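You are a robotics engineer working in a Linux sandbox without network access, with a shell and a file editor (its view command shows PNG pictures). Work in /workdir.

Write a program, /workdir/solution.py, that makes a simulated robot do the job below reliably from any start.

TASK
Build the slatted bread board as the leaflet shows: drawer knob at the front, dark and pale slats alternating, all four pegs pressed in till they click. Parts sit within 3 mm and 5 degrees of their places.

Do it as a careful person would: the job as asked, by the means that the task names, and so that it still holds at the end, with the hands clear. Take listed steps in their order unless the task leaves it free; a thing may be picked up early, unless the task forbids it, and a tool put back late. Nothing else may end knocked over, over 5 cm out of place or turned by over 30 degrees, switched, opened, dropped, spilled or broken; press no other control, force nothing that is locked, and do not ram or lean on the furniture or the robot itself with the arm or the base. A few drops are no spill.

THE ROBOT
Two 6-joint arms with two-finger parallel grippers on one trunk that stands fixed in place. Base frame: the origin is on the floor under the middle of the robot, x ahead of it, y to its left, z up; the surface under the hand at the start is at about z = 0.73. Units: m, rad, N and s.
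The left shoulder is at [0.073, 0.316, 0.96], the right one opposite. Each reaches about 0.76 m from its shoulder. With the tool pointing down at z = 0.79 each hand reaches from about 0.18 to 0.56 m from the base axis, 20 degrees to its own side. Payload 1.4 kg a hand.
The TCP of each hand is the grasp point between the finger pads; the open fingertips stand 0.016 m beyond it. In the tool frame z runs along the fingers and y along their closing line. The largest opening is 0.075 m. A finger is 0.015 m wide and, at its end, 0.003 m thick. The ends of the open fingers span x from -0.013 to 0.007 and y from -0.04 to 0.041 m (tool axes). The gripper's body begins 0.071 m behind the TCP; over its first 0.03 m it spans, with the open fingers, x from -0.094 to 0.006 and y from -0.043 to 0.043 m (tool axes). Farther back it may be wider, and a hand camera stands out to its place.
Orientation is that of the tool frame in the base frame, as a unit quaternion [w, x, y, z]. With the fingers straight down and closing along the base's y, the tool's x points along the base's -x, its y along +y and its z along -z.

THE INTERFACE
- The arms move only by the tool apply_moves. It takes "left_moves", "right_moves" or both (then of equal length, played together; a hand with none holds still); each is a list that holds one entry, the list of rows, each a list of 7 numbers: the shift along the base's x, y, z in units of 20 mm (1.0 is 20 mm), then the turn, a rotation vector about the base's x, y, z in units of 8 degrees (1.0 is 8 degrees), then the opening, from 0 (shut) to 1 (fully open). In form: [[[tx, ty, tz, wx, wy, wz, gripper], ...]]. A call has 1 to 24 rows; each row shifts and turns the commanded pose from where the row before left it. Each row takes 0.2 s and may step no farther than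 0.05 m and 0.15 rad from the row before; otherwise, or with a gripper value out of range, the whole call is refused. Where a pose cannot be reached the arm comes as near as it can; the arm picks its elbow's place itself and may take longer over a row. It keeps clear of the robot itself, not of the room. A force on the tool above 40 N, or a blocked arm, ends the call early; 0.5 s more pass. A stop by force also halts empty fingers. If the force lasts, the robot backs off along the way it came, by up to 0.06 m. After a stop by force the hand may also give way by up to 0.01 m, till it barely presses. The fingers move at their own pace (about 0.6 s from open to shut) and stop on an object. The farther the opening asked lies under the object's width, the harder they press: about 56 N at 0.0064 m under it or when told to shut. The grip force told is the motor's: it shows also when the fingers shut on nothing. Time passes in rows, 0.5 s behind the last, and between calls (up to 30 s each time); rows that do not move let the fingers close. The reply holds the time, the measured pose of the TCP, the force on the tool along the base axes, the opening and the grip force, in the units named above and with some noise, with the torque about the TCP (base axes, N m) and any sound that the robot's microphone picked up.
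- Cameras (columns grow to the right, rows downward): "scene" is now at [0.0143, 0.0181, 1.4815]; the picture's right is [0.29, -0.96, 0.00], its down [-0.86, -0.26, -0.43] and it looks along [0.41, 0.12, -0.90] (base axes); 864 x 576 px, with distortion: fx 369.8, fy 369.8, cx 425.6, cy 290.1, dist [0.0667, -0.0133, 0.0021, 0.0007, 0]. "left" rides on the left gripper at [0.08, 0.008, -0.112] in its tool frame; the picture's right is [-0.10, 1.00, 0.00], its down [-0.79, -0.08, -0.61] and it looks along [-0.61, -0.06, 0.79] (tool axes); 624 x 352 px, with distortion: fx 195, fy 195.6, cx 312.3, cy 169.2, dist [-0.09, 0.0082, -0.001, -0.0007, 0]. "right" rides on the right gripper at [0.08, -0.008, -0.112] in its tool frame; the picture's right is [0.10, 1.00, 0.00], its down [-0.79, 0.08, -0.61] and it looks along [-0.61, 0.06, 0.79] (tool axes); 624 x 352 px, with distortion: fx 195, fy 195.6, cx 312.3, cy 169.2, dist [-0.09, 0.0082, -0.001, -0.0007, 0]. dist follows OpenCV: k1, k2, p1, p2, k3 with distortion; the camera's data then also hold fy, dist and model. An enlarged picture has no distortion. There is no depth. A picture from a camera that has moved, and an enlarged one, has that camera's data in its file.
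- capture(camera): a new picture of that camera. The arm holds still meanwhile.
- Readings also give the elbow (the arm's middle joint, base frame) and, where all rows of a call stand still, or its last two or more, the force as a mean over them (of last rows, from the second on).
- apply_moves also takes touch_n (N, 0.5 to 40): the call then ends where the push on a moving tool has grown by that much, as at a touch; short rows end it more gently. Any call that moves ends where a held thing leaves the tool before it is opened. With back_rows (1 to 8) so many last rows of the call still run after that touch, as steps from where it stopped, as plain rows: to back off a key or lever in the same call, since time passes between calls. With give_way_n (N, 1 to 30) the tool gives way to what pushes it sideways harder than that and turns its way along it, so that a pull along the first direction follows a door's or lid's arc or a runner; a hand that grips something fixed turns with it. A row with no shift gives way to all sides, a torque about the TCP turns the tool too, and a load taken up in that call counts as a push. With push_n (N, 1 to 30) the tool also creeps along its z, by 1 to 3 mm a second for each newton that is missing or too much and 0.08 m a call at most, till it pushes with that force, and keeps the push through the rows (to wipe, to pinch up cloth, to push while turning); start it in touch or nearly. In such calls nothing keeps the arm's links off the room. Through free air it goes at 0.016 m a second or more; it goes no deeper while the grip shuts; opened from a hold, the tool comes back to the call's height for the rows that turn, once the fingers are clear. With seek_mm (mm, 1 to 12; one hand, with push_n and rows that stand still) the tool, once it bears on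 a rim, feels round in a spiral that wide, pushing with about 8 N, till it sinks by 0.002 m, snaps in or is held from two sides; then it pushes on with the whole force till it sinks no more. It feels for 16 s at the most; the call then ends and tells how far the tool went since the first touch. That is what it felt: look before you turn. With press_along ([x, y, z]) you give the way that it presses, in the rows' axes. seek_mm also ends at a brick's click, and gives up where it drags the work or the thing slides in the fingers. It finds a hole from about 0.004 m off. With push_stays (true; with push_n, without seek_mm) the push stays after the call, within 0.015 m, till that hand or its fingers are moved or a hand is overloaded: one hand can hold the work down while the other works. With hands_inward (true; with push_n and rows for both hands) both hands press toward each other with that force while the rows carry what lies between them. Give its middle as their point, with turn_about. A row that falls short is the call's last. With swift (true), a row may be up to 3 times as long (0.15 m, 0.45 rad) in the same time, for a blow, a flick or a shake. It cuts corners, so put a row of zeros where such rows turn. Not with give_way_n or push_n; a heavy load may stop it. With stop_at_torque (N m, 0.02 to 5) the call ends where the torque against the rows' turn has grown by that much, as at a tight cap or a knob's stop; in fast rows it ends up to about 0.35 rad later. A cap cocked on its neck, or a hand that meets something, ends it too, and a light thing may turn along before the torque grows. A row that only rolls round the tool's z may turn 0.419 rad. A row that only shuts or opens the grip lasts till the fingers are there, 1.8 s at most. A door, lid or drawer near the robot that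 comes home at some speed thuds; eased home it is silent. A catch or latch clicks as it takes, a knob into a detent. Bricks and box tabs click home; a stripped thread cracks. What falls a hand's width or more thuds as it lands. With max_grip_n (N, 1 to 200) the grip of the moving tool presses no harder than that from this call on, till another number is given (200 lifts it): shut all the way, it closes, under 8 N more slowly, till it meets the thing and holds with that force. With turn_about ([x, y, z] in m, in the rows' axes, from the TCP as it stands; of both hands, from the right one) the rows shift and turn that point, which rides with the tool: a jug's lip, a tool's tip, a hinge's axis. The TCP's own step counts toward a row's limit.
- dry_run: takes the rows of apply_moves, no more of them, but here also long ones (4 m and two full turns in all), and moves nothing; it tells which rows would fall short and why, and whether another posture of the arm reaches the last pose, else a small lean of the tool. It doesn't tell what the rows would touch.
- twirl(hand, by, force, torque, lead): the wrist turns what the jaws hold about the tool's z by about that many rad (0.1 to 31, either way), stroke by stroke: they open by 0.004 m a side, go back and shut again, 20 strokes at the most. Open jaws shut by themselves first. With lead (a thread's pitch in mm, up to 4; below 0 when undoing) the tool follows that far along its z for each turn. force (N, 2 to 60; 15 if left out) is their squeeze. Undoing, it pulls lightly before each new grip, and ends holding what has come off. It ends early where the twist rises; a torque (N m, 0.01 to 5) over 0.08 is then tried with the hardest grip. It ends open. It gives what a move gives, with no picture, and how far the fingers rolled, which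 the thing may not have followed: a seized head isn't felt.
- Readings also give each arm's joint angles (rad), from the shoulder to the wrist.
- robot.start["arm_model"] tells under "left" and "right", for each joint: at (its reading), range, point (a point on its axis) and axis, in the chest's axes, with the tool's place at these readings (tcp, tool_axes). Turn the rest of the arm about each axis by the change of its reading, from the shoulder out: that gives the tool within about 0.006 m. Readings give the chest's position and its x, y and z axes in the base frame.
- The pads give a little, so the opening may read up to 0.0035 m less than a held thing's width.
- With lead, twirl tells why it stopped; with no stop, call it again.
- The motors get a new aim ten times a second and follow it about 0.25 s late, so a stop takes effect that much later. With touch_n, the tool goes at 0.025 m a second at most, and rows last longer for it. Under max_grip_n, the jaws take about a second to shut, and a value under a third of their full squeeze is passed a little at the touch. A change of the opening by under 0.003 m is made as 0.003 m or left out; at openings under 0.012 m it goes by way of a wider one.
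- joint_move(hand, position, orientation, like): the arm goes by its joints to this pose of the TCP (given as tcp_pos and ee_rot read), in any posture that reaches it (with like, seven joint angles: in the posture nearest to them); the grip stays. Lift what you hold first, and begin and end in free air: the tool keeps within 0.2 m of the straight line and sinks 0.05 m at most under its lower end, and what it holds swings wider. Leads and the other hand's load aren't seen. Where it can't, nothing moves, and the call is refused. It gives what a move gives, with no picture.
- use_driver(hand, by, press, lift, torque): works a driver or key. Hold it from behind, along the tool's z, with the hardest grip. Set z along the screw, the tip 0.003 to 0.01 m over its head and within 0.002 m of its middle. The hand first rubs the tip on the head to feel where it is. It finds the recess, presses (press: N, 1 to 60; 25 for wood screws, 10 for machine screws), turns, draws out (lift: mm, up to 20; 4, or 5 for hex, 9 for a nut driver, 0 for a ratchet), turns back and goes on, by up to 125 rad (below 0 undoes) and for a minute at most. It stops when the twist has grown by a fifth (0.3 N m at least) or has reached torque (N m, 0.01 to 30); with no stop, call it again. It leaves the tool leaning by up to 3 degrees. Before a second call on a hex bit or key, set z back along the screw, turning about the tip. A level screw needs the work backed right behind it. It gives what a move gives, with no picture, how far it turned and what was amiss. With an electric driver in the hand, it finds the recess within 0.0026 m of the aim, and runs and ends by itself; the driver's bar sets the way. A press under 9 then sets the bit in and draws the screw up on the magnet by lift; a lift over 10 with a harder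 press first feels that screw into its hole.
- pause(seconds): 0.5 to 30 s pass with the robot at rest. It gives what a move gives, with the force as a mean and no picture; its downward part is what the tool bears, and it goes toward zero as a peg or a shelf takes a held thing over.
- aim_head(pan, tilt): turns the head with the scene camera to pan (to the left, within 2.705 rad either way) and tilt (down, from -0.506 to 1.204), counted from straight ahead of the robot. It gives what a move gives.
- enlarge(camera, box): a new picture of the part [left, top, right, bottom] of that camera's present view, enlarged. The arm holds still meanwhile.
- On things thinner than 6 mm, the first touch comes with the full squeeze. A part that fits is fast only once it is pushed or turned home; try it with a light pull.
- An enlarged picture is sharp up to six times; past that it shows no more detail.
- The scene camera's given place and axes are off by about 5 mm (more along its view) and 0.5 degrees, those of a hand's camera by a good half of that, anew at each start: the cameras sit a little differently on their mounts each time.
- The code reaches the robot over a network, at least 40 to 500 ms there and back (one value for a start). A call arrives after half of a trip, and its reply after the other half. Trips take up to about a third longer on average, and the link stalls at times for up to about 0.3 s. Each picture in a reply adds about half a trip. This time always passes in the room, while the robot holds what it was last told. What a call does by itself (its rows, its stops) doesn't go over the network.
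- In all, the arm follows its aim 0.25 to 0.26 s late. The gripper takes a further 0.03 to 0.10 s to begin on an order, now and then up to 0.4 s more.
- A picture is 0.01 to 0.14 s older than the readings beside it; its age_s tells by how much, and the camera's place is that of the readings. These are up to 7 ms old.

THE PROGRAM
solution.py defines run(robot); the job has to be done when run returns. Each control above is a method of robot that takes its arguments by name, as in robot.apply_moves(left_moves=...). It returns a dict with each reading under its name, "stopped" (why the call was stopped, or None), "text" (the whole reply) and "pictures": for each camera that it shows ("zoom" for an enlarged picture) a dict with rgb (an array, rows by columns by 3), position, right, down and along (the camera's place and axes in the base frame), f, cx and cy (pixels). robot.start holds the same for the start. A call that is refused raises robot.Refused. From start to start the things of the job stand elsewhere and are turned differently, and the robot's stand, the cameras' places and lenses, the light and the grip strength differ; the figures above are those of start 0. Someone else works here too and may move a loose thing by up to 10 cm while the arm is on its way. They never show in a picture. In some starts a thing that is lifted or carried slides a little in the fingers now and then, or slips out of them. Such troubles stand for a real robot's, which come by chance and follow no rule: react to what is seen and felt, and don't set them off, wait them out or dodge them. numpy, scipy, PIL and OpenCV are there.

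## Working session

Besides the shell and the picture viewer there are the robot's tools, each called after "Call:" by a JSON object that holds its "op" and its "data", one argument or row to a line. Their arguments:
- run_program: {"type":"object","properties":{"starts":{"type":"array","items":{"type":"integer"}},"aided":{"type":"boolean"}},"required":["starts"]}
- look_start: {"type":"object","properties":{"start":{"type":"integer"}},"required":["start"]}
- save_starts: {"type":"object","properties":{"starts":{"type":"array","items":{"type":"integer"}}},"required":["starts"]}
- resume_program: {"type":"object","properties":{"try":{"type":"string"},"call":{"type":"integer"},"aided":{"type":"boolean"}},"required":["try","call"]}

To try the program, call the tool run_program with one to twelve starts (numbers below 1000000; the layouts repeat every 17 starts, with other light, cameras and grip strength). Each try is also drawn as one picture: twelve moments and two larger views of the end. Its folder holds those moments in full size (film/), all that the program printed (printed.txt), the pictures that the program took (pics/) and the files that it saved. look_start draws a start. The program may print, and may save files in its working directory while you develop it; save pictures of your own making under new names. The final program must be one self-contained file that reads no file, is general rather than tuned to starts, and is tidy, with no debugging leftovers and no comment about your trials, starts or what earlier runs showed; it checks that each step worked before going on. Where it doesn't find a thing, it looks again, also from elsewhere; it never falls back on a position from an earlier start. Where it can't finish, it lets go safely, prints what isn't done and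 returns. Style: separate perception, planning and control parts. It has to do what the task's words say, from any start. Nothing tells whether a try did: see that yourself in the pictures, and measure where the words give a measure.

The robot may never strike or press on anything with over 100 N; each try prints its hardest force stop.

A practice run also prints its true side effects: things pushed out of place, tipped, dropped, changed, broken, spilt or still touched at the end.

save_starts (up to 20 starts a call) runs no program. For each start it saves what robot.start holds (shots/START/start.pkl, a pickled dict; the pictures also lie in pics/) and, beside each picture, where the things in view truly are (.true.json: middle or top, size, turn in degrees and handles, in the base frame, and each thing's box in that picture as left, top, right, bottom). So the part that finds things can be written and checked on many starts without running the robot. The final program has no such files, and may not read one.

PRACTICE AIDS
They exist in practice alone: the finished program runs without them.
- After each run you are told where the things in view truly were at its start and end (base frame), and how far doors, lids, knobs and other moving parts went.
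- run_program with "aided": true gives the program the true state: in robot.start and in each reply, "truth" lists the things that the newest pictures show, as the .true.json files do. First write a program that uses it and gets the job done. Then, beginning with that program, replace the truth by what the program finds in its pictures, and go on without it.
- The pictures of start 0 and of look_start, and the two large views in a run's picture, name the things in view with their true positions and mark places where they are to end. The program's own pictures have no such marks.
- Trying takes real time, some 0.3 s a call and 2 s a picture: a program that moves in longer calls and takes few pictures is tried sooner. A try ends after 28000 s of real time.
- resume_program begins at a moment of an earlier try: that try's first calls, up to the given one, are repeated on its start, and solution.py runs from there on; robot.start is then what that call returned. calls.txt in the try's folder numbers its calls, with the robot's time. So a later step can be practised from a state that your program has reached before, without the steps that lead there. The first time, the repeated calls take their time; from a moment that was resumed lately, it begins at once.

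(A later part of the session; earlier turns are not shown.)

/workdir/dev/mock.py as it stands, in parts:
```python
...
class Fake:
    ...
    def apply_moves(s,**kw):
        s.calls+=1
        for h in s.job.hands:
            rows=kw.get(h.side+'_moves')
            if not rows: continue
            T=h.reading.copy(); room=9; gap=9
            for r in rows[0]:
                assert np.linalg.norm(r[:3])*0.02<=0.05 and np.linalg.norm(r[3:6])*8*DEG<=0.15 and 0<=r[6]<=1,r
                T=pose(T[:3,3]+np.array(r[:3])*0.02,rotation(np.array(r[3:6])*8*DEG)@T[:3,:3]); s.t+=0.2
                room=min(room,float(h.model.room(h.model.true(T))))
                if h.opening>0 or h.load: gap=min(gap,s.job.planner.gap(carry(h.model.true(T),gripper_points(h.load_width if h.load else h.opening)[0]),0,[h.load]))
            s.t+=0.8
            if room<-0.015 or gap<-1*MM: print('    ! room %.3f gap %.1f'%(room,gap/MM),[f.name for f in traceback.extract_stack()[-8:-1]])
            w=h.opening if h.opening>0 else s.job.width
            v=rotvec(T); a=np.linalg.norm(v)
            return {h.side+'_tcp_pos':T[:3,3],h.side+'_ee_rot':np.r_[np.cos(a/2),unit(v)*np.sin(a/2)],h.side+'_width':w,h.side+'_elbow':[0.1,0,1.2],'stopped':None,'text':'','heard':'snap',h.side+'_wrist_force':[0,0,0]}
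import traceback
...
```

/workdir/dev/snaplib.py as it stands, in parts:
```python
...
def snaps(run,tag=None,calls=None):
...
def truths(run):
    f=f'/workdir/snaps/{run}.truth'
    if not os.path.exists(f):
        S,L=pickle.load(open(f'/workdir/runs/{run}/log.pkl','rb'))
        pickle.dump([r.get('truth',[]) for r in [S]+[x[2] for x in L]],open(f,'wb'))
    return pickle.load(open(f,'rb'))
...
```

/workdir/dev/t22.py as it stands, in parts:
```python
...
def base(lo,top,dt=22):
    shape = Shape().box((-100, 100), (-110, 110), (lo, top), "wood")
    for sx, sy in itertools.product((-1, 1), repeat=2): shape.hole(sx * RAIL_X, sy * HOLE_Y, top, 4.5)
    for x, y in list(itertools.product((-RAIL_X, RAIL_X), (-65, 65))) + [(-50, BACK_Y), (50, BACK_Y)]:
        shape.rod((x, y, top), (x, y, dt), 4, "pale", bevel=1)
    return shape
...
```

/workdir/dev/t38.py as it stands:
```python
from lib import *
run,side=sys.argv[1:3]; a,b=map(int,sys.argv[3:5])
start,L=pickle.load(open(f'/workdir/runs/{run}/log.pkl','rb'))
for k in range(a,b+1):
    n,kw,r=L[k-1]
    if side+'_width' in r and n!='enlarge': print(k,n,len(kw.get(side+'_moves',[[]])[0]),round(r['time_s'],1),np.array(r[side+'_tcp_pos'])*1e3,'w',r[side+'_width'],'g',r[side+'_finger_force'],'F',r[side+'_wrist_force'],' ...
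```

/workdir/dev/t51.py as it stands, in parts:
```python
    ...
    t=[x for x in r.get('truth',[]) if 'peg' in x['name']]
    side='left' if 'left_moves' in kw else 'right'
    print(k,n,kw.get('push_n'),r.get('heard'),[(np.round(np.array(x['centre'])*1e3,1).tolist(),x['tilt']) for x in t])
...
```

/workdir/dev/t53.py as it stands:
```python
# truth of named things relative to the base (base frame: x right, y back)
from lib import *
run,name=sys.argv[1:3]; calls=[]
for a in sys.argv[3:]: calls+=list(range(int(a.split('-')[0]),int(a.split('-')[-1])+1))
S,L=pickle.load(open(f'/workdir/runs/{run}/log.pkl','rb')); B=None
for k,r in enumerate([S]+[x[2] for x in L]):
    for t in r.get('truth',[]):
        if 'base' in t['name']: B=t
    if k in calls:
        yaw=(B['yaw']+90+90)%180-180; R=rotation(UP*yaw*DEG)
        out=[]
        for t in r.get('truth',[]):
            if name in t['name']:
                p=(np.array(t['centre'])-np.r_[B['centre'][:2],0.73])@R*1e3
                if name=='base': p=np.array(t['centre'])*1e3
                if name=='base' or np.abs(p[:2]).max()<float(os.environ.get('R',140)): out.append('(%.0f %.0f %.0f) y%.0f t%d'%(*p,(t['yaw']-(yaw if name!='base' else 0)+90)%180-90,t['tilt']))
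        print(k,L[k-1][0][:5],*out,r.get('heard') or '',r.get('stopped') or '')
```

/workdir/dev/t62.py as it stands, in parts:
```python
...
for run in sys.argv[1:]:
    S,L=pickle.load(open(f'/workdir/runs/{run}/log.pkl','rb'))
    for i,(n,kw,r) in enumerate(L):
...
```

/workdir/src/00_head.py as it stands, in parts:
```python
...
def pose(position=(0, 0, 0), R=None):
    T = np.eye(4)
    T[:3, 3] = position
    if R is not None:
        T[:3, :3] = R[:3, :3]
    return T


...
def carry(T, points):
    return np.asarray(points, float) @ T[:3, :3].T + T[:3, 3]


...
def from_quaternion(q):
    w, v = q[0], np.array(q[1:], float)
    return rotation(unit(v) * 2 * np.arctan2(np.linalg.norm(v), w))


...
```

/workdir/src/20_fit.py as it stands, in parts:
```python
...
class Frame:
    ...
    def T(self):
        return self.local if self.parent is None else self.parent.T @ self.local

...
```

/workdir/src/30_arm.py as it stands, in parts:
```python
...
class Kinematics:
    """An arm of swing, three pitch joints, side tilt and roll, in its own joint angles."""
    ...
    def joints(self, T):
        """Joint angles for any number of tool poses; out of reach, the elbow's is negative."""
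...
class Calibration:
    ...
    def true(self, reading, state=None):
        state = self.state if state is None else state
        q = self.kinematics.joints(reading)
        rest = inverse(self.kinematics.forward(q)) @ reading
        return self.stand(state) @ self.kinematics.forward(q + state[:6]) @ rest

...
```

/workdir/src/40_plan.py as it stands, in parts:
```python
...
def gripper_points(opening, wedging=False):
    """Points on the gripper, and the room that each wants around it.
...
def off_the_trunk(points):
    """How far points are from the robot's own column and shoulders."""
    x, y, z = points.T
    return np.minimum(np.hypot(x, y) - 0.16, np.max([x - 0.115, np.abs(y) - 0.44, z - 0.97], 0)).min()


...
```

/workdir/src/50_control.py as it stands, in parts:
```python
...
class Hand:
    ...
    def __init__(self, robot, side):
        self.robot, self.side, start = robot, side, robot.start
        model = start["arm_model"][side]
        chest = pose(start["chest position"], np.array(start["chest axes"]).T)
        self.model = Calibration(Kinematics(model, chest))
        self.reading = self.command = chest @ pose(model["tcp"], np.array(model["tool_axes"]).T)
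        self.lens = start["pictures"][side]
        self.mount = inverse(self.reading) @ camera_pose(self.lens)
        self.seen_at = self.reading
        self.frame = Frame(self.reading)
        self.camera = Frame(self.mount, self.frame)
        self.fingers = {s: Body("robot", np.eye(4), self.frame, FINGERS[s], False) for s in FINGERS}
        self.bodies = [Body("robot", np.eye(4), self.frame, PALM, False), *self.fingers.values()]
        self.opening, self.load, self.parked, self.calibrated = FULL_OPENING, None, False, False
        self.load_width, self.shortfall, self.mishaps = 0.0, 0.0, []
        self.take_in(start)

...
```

```bash
cd /workdir/dev && python3 t38.py 012_start34 left 99 107; python3 t38.py 012_start34 left 145 155; python3 t53.py 012_start34 base 99-107 145-156; for s in 35 36 37 38 39 41 43 44 45 47 50; do echo $s $(grep -E " slid " ../runs/012_start$s/notes.txt | grep -v "slid?" | awk -F'[][]' '{split($4,a," "); if (-a[1]>m) m=-a[1]; n++} END{print n, m}') $(grep DRAG ../runs/012_start$s/notes.txt | cut -d' ' -f4-9); done
```

```text
99 apply_moves 1 153.2 [485.6 276.6 764.9] w 0.0237 g 56.0 F [-2.2, 1.2, 1.7] T [-0.03, 0.03, 0.01]  
100 apply_moves 2 154.4 [482.8 275.1 764.3] w 0.0237 g 56.5 F [5.7, 3.5, 8.7] T [-0.17, 0.4, 0.05]  
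101 apply_moves 3 155.7 [480.8 273.8 763.8] w 0.0237 g 55.9 F [2.9, 4.9, 8.2] T [-0.14, -0.08, 0.17]  
102 apply_moves 5 157.6 [475.7 272.1 762.2] w 0.0237 g 56.2 F [8.8, 6.1, 10.9] T [-0.03, 0.2, 0.39]  
103 apply_moves 5 159.3 [465.8 264.7 760.8] w 0.0237 g 55.9 F [14.4, 8.8, 18.9] T [-0.13, 0.2, 0.38]  
104 apply_moves 5 161.1 [451.9 258.3 756.5] w 0.0237 g 56.1 F [18.8, 8.5, 22.6] T [-0.13, 0.19, 0.39]  
105 apply_moves 4 162.6 [439.4 252.4 754.2] w 0.0237 g 55.5 F [19.4, 9.2, 29.2] T [-0.06, -0.13, 0.49]  
106 apply_moves 2 163.6 [451.4 254.7 761.7] w 0.0237 g 55.5 F [-1.0, 1.6, 15.5] T [-0.11, -0.44, 0.15] stopped in row 2 (left hand): the force on the tool passed its limit at 41 N (the readings are from after the stop); the commanded pose is now the measured one 
107 apply_moves 1 164.5 [451.1 254.7 761.7] w 0.0237 g 55.5 F [-1.6, 2.2, 16.7] T [-0.12, -0.37, 0.06]  
145 apply_moves 1 221.6 [449.5  73.8 765. ] w 0.0237 g 55.7 F [-3.1, 2.0, -0.2] T [-0.04, -0.05, 0.0]  
146 apply_moves 2 222.7 [446.   72.7 764.7] w 0.0237 g 55.7 F [6.1, 0.0, 5.2] T [0.07, 0.36, 0.03]  
147 apply_moves 3 224.1 [443.3  71.9 764.1] w 0.0237 g 56.2 F [7.3, 0.0, 7.8] T [0.04, 0.4, 0.06]  
148 apply_moves 4 225.7 [434.7  69.6 763.1] w 0.0237 g 55.8 F [3.9, 1.8, 8.8] T [-0.13, -0.58, 0.0]  
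149 apply_moves 3 227.0 [433.4  69.7 762.6] w 0.0237 g 56.4 F [7.5, 0.6, 12.5] T [0.0, -0.39, -0.12]  
150 apply_moves 2 228.2 [430.7  71.2 760.8] w 0.0237 g 56.7 F [8.1, 0.8, 14.5] T [0.19, -0.62, -0.19]  
151 apply_moves 2 229.4 [429.7  70.6 760.2] w 0.0237 g 56.0 F [14.8, -0.8, 19.0] T [0.35, 0.06, -0.33]  
152 apply_moves 2 230.5 [428.8  70.6 759.7] w 0.0237 g 56.0 F [10.9, 1.6, 20.0] T [0.1, -0.58, -0.31]  
153 apply_moves 2 231.6 [428.   71.2 758.3] w 0.0237 g 55.4 F [18.3, -1.7, 22.8] T [0.42, 0.04, -0.42]  
154 apply_moves 9 234.2 [435.8  70.2 764.6] w 0.0237 g 56.3 F [-1.1, 2.1, 0.4] T [0.03, -0.06, 0.01]  
155 apply_moves 1 235.3 [430.6  72.1 763.9] w 0.0357 g 0.1 F [-1.5, 1.6, 0.1] T [0.03, -0.04, 0.0]  
99 apply (461 190 741) y-89 t0  
100 apply (461 190 741) y-89 t0  
101 apply (461 190 741) y-89 t0  
102 apply (459 189 741) y-89 t0  
103 apply (451 183 741) y-89 t0  
104 apply (439 176 741) y-90 t0  
105 apply (428 170 741) y-90 t0  
106 apply (428 170 741) y-90 t0  stopped in row 2 (left hand): the force on the tool passed its limit at 41 N (the readings are from after the stop); the commanded pose is now the measured one
107 apply (428 170 741) y-90 t0  
145 apply (426 170 741) y-90 t0  
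146 apply (426 170 741) y-90 t0  
147 apply (425 169 741) y-90 t0  
148 apply (420 168 741) y89 t0  
149 apply (419 168 741) y89 t0  
150 apply (419 168 741) y89 t0  
151 apply (419 168 741) y89 t0  
152 apply (419 168 741) y89 t0  
153 apply (419 168 741) y89 t0  
154 apply (419 168 741) y89 t0  
155 apply (419 168 741) y89 t0  
156 apply (419 168 741) y89 t0  
35 37 81.5 left 0.00 [ -3.1 -61.2 left 0.00 [ -2.9 -25.3 left 0.64 [ -3.4 -24.8
36 7 75.5 left 0.34 [ 4.3 -57.9
37 13 24.5 left 1.18 [ 15.8 -113.8
38 60 42.9 left 0.83 [ 2.2
39 14 34.4 left 0.83 [ 20.6 -92.7
41 7 24.6 left 0.00 [ 5.1 -30.
43 12 54.9 left 0.01 [ 20.2 -63.4 left 0.00 [ -3.3 -15.4
44 15 36.9 left 0.84 [ 9.5 -98.7
45 6 50.3 right 0.50 [ 11.5 -59.7
47 35 23 left 2.21 [ -11. -145.3
50 7 67 left 0.00 [ 18.1 -38.2
```

```bash
cd /workdir/runs && for s in 47 38 44 39 37; do echo "== $s"; grep -E " (check|board|SETBACK|SLIDE|gone|found) " 012_start$s/notes.txt | awk '/check/{split($0,a,/[][]/); split(a[2],v," "); if ($5>0.6 && v[1]^2<1.5 && v[2]^2<1.5 && v[3]^2<0.3) next} /board/{if ($4>0.62) next} {print}' | cut -c1-100; done
```

```text
== 47
127 212 check rail 0.86 [ 0.3 -0.2 -0.7]
193 318 check drawer 0.97 [-1.3  1.9 -0.1]
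193 318 SETBACK a part isn't in its place
197 318 SLIDE drawer [-1.3  2.1 -0.  -0.   0.  -0.1]
214 348 check drawer 0.96 [-1.4  1.1 -0.2]
214 348 SETBACK a part isn't in its place
218 348 SLIDE drawer [-1.3  1.9 -0.  -0.1  0.1 -0.1]
234 376 check drawer 0.96 [-1.3  1.2 -0.1]
314 507 SETBACK the dark didn't go in
327 526 SLIDE drawer [-0.7  2.3 -0.  -0.1  0.1  0.2]
342 553 SETBACK a part isn't in its place
346 553 SLIDE drawer [-0.5  2.3 -0.1 -0.1  0.1  0.2]
361 581 SETBACK a part isn't in its place
365 581 SLIDE drawer [-0.4  2.1 -0.1 -0.1  0.1 -0.1]
379 608 check drawer 0.98 [-0.6  1.5  0.1]
379 608 SETBACK a part isn't in its place
== 38
84 110 check rail 0.82 [-0.3 -0.3 -0.6]
117 154 check back 1.00 [-0.2  1.5 -0.1]
155 201 check drawer 0.87 [-1.   2.  -0.1]
155 201 SETBACK a part isn't in its place
159 201 SLIDE drawer [-1.2  2.1 -0.1 -0.  -0.  -0.1]
201 261 SETBACK a pose was out of reach
239 317 SETBACK the dark isn't where it was
246 324 gone dark [  0. 215.] 1 [402.8  21.5 744. ]
246 324 found dark [404.7 -77.4 744. ] 89.89 [-0.   0.  57.3]
246 324 SLIDE drawer [-0.5  1.8 -0.1 -0.  -0.   0.2]
261 349 check drawer 0.86 [-0.2  1.3 -0.1]
261 349 SETBACK a part isn't in its place
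265 349 SLIDE drawer [-0.7  2.2 -0.1 -0.1 -0.1 -0.1]
353 475 check dark 0.98 [-0.3 -3.6  0.1]
353 475 SETBACK a part isn't in its place
467 629 check pale 1.00 [0.4 1.6 0. ]
467 629 SETBACK a part isn't in its place
471 629 SLIDE drawer [ 0.   1.7 -0.2 -0.1 -0.1 -0.6]
488 655 check drawer 0.82 [-0.6  1.3 -0.6]
488 655 SETBACK a part isn't in its place
492 655 SLIDE drawer [-0.8  2.2 -0.2 -0.2 -0.1 -0.6]
508 680 check drawer 0.89 [-0.8  2.6 -0.2]
508 680 SETBACK a part isn't in its place
512 680 SLIDE drawer [-1.1  2.7 -0.2 -0.2 -0.1 -0.5]
591 788 check drawer 0.70 [-1.3 -0.  -0.1]
591 788 check keeper 0.96 [-1.   1.7  0. ]
591 788 SETBACK a part isn't in its place
595 788 SLIDE drawer [-2.8  0.1 -0.2 -0.2 -0.1 -0.5]
613 817 SETBACK a part isn't in its place
617 817 check keeper 0.97 [-2.3 -0.  -0.1]
617 817 check keeper 0.90 [ 2.3 -0.1 -0.1]
617 817 SLIDE drawer [-5.   1.  -0.2 -0.2 -0.1 -0.4]
635 845 check drawer 0.76 [-0.9  2.1  0.4]
635 845 check keeper 0.92 [-2.7  0.   0.2]
635 845 SLIDE right keeper [-1.1  1.9  0.  -0.   0.  -0. ]
648 863 check keeper 0.94 [1.  0.9 0.6]
== 44
81 119 check rail 0.66 [-1.3 -0.3  0.4]
101 148 check rail 0.66 [-1.1 -0.1 -0.8]
101 148 SETBACK a part isn't in its place
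158 220 board 0.62 [ 1.   0.7  0.   0.  -0.  -0.2]
158 220 check back 0.73 [-4.6 -0.9  3.2]
158 220 SETBACK a part isn't in its place
221 298 check drawer 0.79 [0.6 1.9 0. ]
273 368 SETBACK something holds the left hand back
278 377 SETBACK something holds the left hand back
292 392 SLIDE drawer [ 0.2  1.8 -0.  -0.   0.   0.2]
305 413 SETBACK a part isn't in its place
309 413 SLIDE drawer [ 0.2  1.7 -0.  -0.1  0.   0.4]
383 516 SETBACK the dark didn't go in
== 39
106 159 check rail 0.72 [-0.9 -0.  -0.8]
177 268 check drawer 0.84 [-1.1  1.4  0. ]
271 415 SETBACK a part isn't in its place
275 415 SLIDE drawer [-0.9  2.1 -0.  -0.   0.   0.1]
291 442 check drawer 0.75 [-1.9  0.4  0. ]
567 843 SETBACK the right camera doesn't show what it should
645 961 SETBACK a peg didn't click
654 974 SETBACK the right camera doesn't show what it should
666 991 SETBACK the right camera doesn't show what it should
689 1028 SETBACK a peg didn't click
== 37
97 130 check rail 0.84 [ 0.2 -0.1 -0.7]
119 160 check rail 0.74 [-0.8 -0.1 -0.7]
190 252 check drawer 0.69 [-0.9  1.8 -0.3]
190 252 SETBACK a part isn't in its place
194 252 SLIDE drawer [-0.6  1.9 -0.  -0.   0.  -0.3]
209 275 check drawer 0.68 [-1.  -1.5 -0.2]
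572 721 SETBACK something holds the left hand back
581 728 SETBACK the holder isn't where it was
590 736 SETBACK the holder isn't where it was
599 745 SETBACK the holder isn't where it was
```

```bash
cd /workdir/dev && cat ../tmp/s1.txt ../tmp/s2.txt; ls ../shots | head -3; python3 - <<'E'
import json,glob
f=glob.glob('/workdir/shots/*/pics/*scene*.true.json')[0]; d=json.load(open(f)); print(type(d), [k for k in d] if isinstance(d,dict) else d[4])
E
cat > t66.py <<'E'
from snaplib import *
for run in sys.argv[1:]:
    out=[]; last=None
    for s in snaps(run,'move_for'):
        d=s.done.get('drawer')
        if d is None or (last is not None and np.allclose(d.local,last)): continue
        last=d.local.copy(); T=truths(run)
        for j in range(s.k,s.k-8,-1):
            t={x['name']:x for x in T[j]}
            if 'crumb drawer' in t and 'bread board base' in t:
                p=(np.array(t['crumb drawer']['centre'])-t['bread board base']['centre'])@s.table.base.T[:3,:3]*1e3
                out.append('%.1f,%.1f|%.1f,%.1f'%(*(carry(d.local,(0,-0.0185,0))[:2]*1e3+(0,18.5)),p[0],p[1]+18.5)); break
    print(run[4:],*out)
E
python3 t66.py 012_start{35,36,37,38,39,41,43,44,45,47,50}; python3 t53.py 012_start38 dark 353; python3 t53.py 012_start44 back 150 158
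```

```text
Stopped, because a part isn't in its place. Not done: right rail, left rail, back rail, drawer, dark slat 7, dark slat 5, dark slat 3, dark slat 1, pale slat 6, pale slat 4, pale slat 2, right keeper, left keeper, back right peg, back left peg, front right peg, front left peg, pressing the back right peg, pressing the back left peg, pressing the front right peg, pressing the front left peg.
012_start34 133 229 229
0
1
10
<class 'dict'> ['time_s', 'things']
353 enlar (-1 -27 42) y0 t0 (-1 78 42) y0 t0 (0 25 42) y0 t0 (-1 -79 42) y0 t0  
150 apply (-1 100 41) y1 t2  
158 enlar (-1 103 36) y1 t3  Traceback (most recent call last):
  File "/workdir/dev/t66.py", line 4, in <module>
    for s in snaps(run,'move_for'):
             ~~~~~^^^^^^^^^^^^^^^^
  File "/workdir/dev/snaplib.py", line 16, in snaps
    for k,name,d in U(open(f'/workdir/snaps/{run}.pkl','rb')).load():
                      ~~~~^^^^^^^^^^^^^^^^^^^^^^^^^^^^^^^^^^
FileNotFoundError: [Errno 2] No such file or directory: '/workdir/snaps/012_start35.pkl'
```

```bash
cd /workdir/dev && cat > t60.py <<'E'
from lib import *
import re
for run in sys.argv[1:]:
    S,L=pickle.load(open(f'/workdir/runs/{run}/log.pkl','rb')); last=-9
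    chest=pose(S["chest position"],np.array(S["chest axes"]).T)
    for i,(n,kw,r) in enumerate(L):
        t=[l for l in r['text'].split('truth')[0].split('\n') if 'reach' in l]
        if t:
            side='left' if 'left_moves' in kw else 'right'; k=Kinematics(S['arm_model'][side],chest)
            T=pose(r[side+'_tcp_pos'],from_quaternion(r[side+'_ee_rot'])); q=k.joints(T)
            print(run[9:],i+1,side[0],len(kw[side+'_moves'][0]),'tcp',(T[:3,3]*1e3).round(),'cam',(carry(T,(0.09,0,-0.115))*1e3).round(),q,'stop %.2f'%np.minimum(q-k.low,k.high-q).min(),'trunk %.0f'%(1e3*off_the_trunk(carry(T,gripper_points(0.02)[0]))),re.sub(r'.*\((row.*)\)',r'\1',t[0])[:110])
    del S,L
print(k.low,k.high)
E
python3 t60.py 012_start{34,35,36,38,44,50}
```

```text
34 108 l 1 tcp [454. 255. 764.] cam [348. 254. 865.] [-0.11  0.75  1.44  0.82 -0.03 -0.11] stop 0.96 trunk 214 row 1: the arm can't take that pose from this posture; short by 0.0 m and 0.052 rad
34 131 l 1 tcp [448. 255. 762.] cam [344. 252. 865.] [-0.11  0.75  1.45  0.82 -0.03 -0.13] stop 0.96 trunk 211 row 1: the arm can't take that pose from this posture; short by 0.0 m and 0.052 rad
35 616 l 3 tcp [302. 144. 838.] cam [191.  50. 846.] [-0.91  0.21  2.07  0.86 -0.85 -1.64] stop 0.23 trunk -2 row 1: the arm would meet the robot's body; short by 0.003 m and 0.0 rad
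36 352 l 24 tcp [409.  40. 794.] cam [444. 124. 908.] [-0.67  1.27  0.36  1.78  0.14  0.93] stop 0.00 trunk 218 row 11: joint 4 at its end (1 is at the shoulder); short by 0.004 m and 0.0 rad
36 354 l 4 tcp [409.  40. 796.] cam [444. 125. 910.] [-0.67  1.26  0.37  1.77  0.14  0.93] stop 0.01 trunk 218 row 2: joint 4 at its end (1 is at the shoulder); short by 0.009 m and 0.0 rad
36 512 l 4 tcp [250. 240. 789.] cam [254. 232. 935.] [ 0.4   0.2   2.68  0.2   0.6  -1.66] stop 0.13 trunk 20 row 2: the arm would meet the robot's body; short by 0.007 m and 0.0 rad
36 515 l 24 tcp [250. 239. 826.] cam [254. 232. 971.] [ 0.4  -0.07  2.64  0.51  0.61 -1.66] stop 0.17 trunk 22 row 1: the arm would meet the robot's body; short by 0.01 m and 0.0 rad
36 523 l 24 tcp [250. 237. 842.] cam [255. 230. 988.] [ 0.39 -0.17  2.61  0.65  0.6  -1.68] stop 0.20 trunk 29 row 23: the arm would meet the robot's body; short by 0.026 m and 0.0 rad
36 531 l 24 tcp [247. 236. 866.] cam [ 251.  228. 1012.] [ 0.39 -0.33  2.58  0.83  0.6  -1.68] stop 0.24 trunk 25 row 22: the arm would meet the robot's body; short by 0.015 m and 0.0 rad
38 201 l 3 tcp [473. 159. 811.] cam [506.  61. 913.] [-0.23  1.12  0.6   1.77 -0.   -1.77] stop 0.01 trunk 313 row 2: joint 4 at its end (1 is at the shoulder); short by 0.005 m and 0.035 rad
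38 203 l 4 tcp [471. 159. 816.] cam [505.  60. 918.] [-0.23  1.1   0.61  1.78 -0.   -1.77] stop -0.00 trunk 312 row 2: joint 4 at its end (1 is at the shoulder); short by 0.012 m and 0.0 rad
44 275 l 4 tcp [449.  15. 806.] cam [465. 112. 914.] [-0.66  1.26  0.28  1.66  0.13  0.94] stop 0.11 trunk 244 row 3: joint 4 at its end (1 is at the shoulder); short by 0.011 m and 0.0 rad
50 571 l 1 tcp [297. 204. 840.] cam [186. 109. 844.] [-0.79  0.07  2.24  0.77 -0.88 -1.46] stop 0.36 trunk 17 row 1: the arm would meet the robot's body; short by 0.004 m and 0.0 rad
50 573 l 4 tcp [297. 204. 841.] cam [187. 109. 844.] [-0.79  0.07  2.23  0.77 -0.88 -1.46] stop 0.36 trunk 18 row 1: the arm would meet the robot's body; short by 0.004 m and 0.0 rad
[-1.15 -1.54 -0.21 -1.3  -1.54 -2.06] [2.58 2.06 2.81 1.78 1.54 2.06]
```

```bash
cd /workdir/runs && for a in 35:351 37:572 43:185 43:524 44:273 35:733; do s=${a%:*}; k=${a#*:}; echo "== $a"; awk -v k=$k '$1>k-22 && $1<=k' 012_start$s/notes.txt | grep -vE " (second|felt|board|check) " | cut -c1-125 | tail -11; done; cat ../tmp/s1.txt ../tmp/s2.txt | grep ^012
```

```text
== 35:351
333 464 held 0.77 [22] [ 0.  -0.2  0.2  0.   0.1  0.2]
336 472 seen base 0.84 0.83 [-0.3  0.4  0.   0.   0.   0. ]
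337 472 held 0.99 [22 71] [-0.3 -0.2 -0.5  0.1 -0.3  0.1]
339 475 seen base 0.86 0.86 [ 0.2 -0.3 -0.  -0.   0.  -0. ]
340 475 held 1.00 [28 68] [0.1 0.2 0.8 0.1 0.1 0. ]
343 478 aimed [-0.3  0.2 -0.4 -0.9  0.1 -0.7]
346 485 gate 2.30 [ 1.1 -2.4  3.9  1.6 -2.4  4.3  1.5 -2.4  4.2]
349 489 seen base 0.75 0.75 [ 0.4  1.7  0.   0.  -0.   0.3]
350 489 held 0.50 [ 22 155] [ 3.8 -0.2 -1.   0.5 -3.5  0.3]
350 489 slid? 0.90 [ 17 139] [ 0.6  0.4  8.6  3.6 -3.8  0.4]
351 492 SETBACK something holds the left hand back
== 37:572
557 706 seen base 0.82 0.82 [ 0.6  0.1 -0.   0.  -0.  -0.1]
558 706 seen keeper 0.85 0.84 [ 1.4 -0.3  0.  -0.  -0.   0.5]
558 706 held 0.77 [54 23] [ 1.2 -0.1 -1.1 -0.6 -2.6 -0. ]
558 706 peck [0. 0. 0.] hole [-0.3 -0.3] peg [-3.2  1.2] 3.30 ray [ 5.5 -1.4]
563 712 gate 14.00 [ 0.4 -2.  20.6]
565 714 seen base 0.87 0.87 [-0.6  0.3 -0.   0.  -0.   0.1]
566 714 seen keeper 0.89 0.90 [ 1.2 -0.3 -0.   0.  -0.   0.7]
566 714 held 0.78 [51 26] [ 1.  -0.2 -0.5 -0.4 -2.8 -0. ]
566 714 peck [1.6 0.  0. ] hole [ 2.2 -0.6] peg [-4.1  1.2] 4.36 ray [ 5.3 -1.3]
571 720 gate 14.00 [17.6 -5.9 17.2]
572 721 SETBACK something holds the left hand back
== 43:185
169 232 aimed [-0.3 -0.4  0.5 -0.7 -0.4  0.5]
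171 236 gate 26.00 [-2.4 -0.1 26.7 -2.3 -0.1 27.4 -2.3 -0.1 27.1]
174 239 seen base 0.63 0.64 [ 0.8  0.8 -0.  -0.  -0.  -0.2]
175 239 held 0.68 [117  54] [ 0.7  0.3 -0.3 -0.  -3.8  0. ]
175 239 slid? 0.72 [135  91] [ 5.   0.5  0.6  0.  -2.9 -0.3]
178 243 seen base 0.81 0.81 [-0.4 -1.  -0.   0.  -0.   0. ]
179 243 held 0.52 [35 66] [ 0.4  0.   0.  -0.   0.1 -0.1]
179 243 slid? 0.51 [40 54] [ 1.6  0.6  3.3 -0.7  4.3 -2.8]
182 247 aimed [-0.5 -0.2 -0.8 -0.3 -0.3 -0.3]
184 250 gate 26.30 [-3.1 -0.6 25.5 -2.6 -0.6 26.1 -2.6 -1.3 26.2]
185 252 SETBACK something holds the right hand back
== 43:524
509 699 seen keeper 0.91 0.91 [-3.2 -1.1 -0.  -0.  -0.   0.1]
509 699 held 0.88 [54 24] [ 2.2 -0.3 -2.  -0.3 -3.6 -0. ]
509 699 peck [0. 0. 0.] hole [-1.8 -1.8] peg [-5.8  2. ] 5.81 ray [ 5.7 -1.6]
514 705 gate 14.00 [ 1.5  1.  21.2]
517 708 seen base 0.97 0.97 [-0.7 -0.2 -0.  -0.  -0.  -0. ]
518 708 seen keeper 1.00 1.00 [ 1.7  2.5  0.   0.  -0.  -0.1]
518 708 held 0.62 [53 28] [ 2.4 -0.4 -2.2 -0.5 -3.   0. ]
518 708 slid? 0.78 [53 26] [ 3.2 -0.4 -3.6 -0.7 -4.   0.2]
518 708 peck [0. 0. 0.] hole [0.  0.7] peg [-5.4  1.9] 5.86 ray [ 5.3 -1.4]
523 714 gate 14.00 [17.1 -2.7 18.9]
524 716 SETBACK something holds the left hand back
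== 44:273
254 346 seen base 0.90 0.90 [ 0.3  0.6  0.  -0.  -0.   0.1]
255 346 held 0.85 [28 20] [ 0.   0.1  0.6  0.  -0.3  0.1]
257 349 seen base 0.91 0.91 [-0.1  0.1  0.  -0.   0.   0.1]
258 349 held 0.73 [36 16] [ 0.1 -0.   0.4  0.  -0.5 -0.1]
261 352 aimed [-0.  -0.4  0.4 -0.  -0.3  0.2]
264 359 gate 2.30 [ 0.3  0.5  5.6 -0.2  0.5  5.4  0.2  0.5  5.6]
267 363 seen base 0.78 0.78 [ 0.3 -0.1  0.  -0.  -0.  -0. ]
268 363 held 0.79 [ 26 147] [ 0.3  0.2  0.3  0.4 -3.4  0.4]
271 366 seen base 0.71 0.71 [ 0.7 -0.6  0.  -0.  -0.  -0.1]
272 366 held 0.81 [ 25 132] [-0.2 -0.   0.5  0.4 -0.8 -0.3]
273 368 SETBACK something holds the left hand back
== 35:733
719 983 shut 23.00 [ 0.3  0.8 -0.9 -0.3 -0.1  0.3]
720 984 slid [ 1.   0.  -0.5 -0.3 -0.1  1.2] [ 0.2 -0.4 -3. ] [-0.2  0.1  0.2]
721 984 slid [ 1.1  0.  -0.2  0.2 -0.6  0.7] [ 0.1  1.3 -3. ] [-0.1 -0.2 -1. ]
722 985 slid [-0.2 -0.1 -0.6 -0.1 -0.1 -0.4] [ 0.1  2.7 -3. ] [ 0.5 -0.1 -1.7]
727 992 depth 0.83 [87.8 98.5 31.9]
727 992 depth 0.85 [-86.5  98.7  28.5]
727 992 depth 0.76 [ 87.9 -99.4  35.1]
727 992 MOVE front left peg left 4.57 0 False w 16.00 p 50.00
729 997 seen peg 1.00 1.00 [ 0.2  0.  -0.1  0.  -0.5  0. ]
731 999 seen peg 0.96 0.96 [-0.2  0.   0.2  0.  -0.3  0. ]
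733 1002 SETBACK something holds the left hand back
012_start34 133 229 229
012_start36 499 704 704
```

```bash
cd /workdir && ls src dev | head -120 && wc -l src/*.py && cat tmp/s1.txt tmp/s2.txt | tail -30; ps aux | grep -c snap.py
```

```text
dev:
_e.py
e1.py
e2.py
e3.py
ed.py
exp_common.py
geo1.py
geo2.py
lib.py
mock.py
pics.py
replay.py
short.py
snap.py
snaplib.py
t1.py
t10.py
t11.py
t12.py
t13.py
t14.py
t15.py
t16.py
t17.py
t18.py
t19.py
t2.py
t20.py
t21.py
t22.py
t23.py
t24.py
t25.py
t26.py
t27.py
t28.py
t29.py
t3.py
t30.py
t31.py
t32.py
t33.py
t34.py
t35.py
t36.py
t37.py
t38.py
t39.py
t4.py
t40.py
t41.py
t42.py
t43.py
t44.py
t45.py
t46.py
t47.py
t48.py
t49.py
t5.py
t50.py
t51.py
t52.py
t53.py
t54.py
t55.py
t56.py
t57.py
t58.py
t59.py
t6.py
t60.py
t61.py
t62.py
t63.py
t64.py
t65.py
t66.py
t7.py
t8.py
t9.py
tail.py

src:
00_head.py
10_shapes.py
20_fit.py
25_find.py
27_table.py
30_arm.py
40_plan.py
50_control.py
55_eyes.py
60_skills.py
70_job.py
   105 src/00_head.py
   174 src/10_shapes.py
   343 src/20_fit.py
   325 src/25_find.py
    73 src/27_table.py
   124 src/30_arm.py
   378 src/40_plan.py
   146 src/50_control.py
   277 src/55_eyes.py
   461 src/60_skills.py
   255 src/70_job.py
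  2661 total
Stopped, because a part isn't in its place. Not done: right rail, left rail, back rail, drawer, dark slat 7, dark slat 5, dark slat 3, dark slat 1, pale slat 6, pale slat 4, pale slat 2, right keeper, left keeper, back right peg, back left peg, front right peg, front left peg, pressing the back right peg, pressing the back left peg, pressing the front right peg, pressing the front left peg.
012_start34 133 229 229
Stopped, because something holds the left hand back. Not done: front left peg, pressing the back right peg, pressing the back left peg, pressing the front right peg, pressing the front left peg.
012_start35 569 774 774
012_start36 499 704 704
3
```

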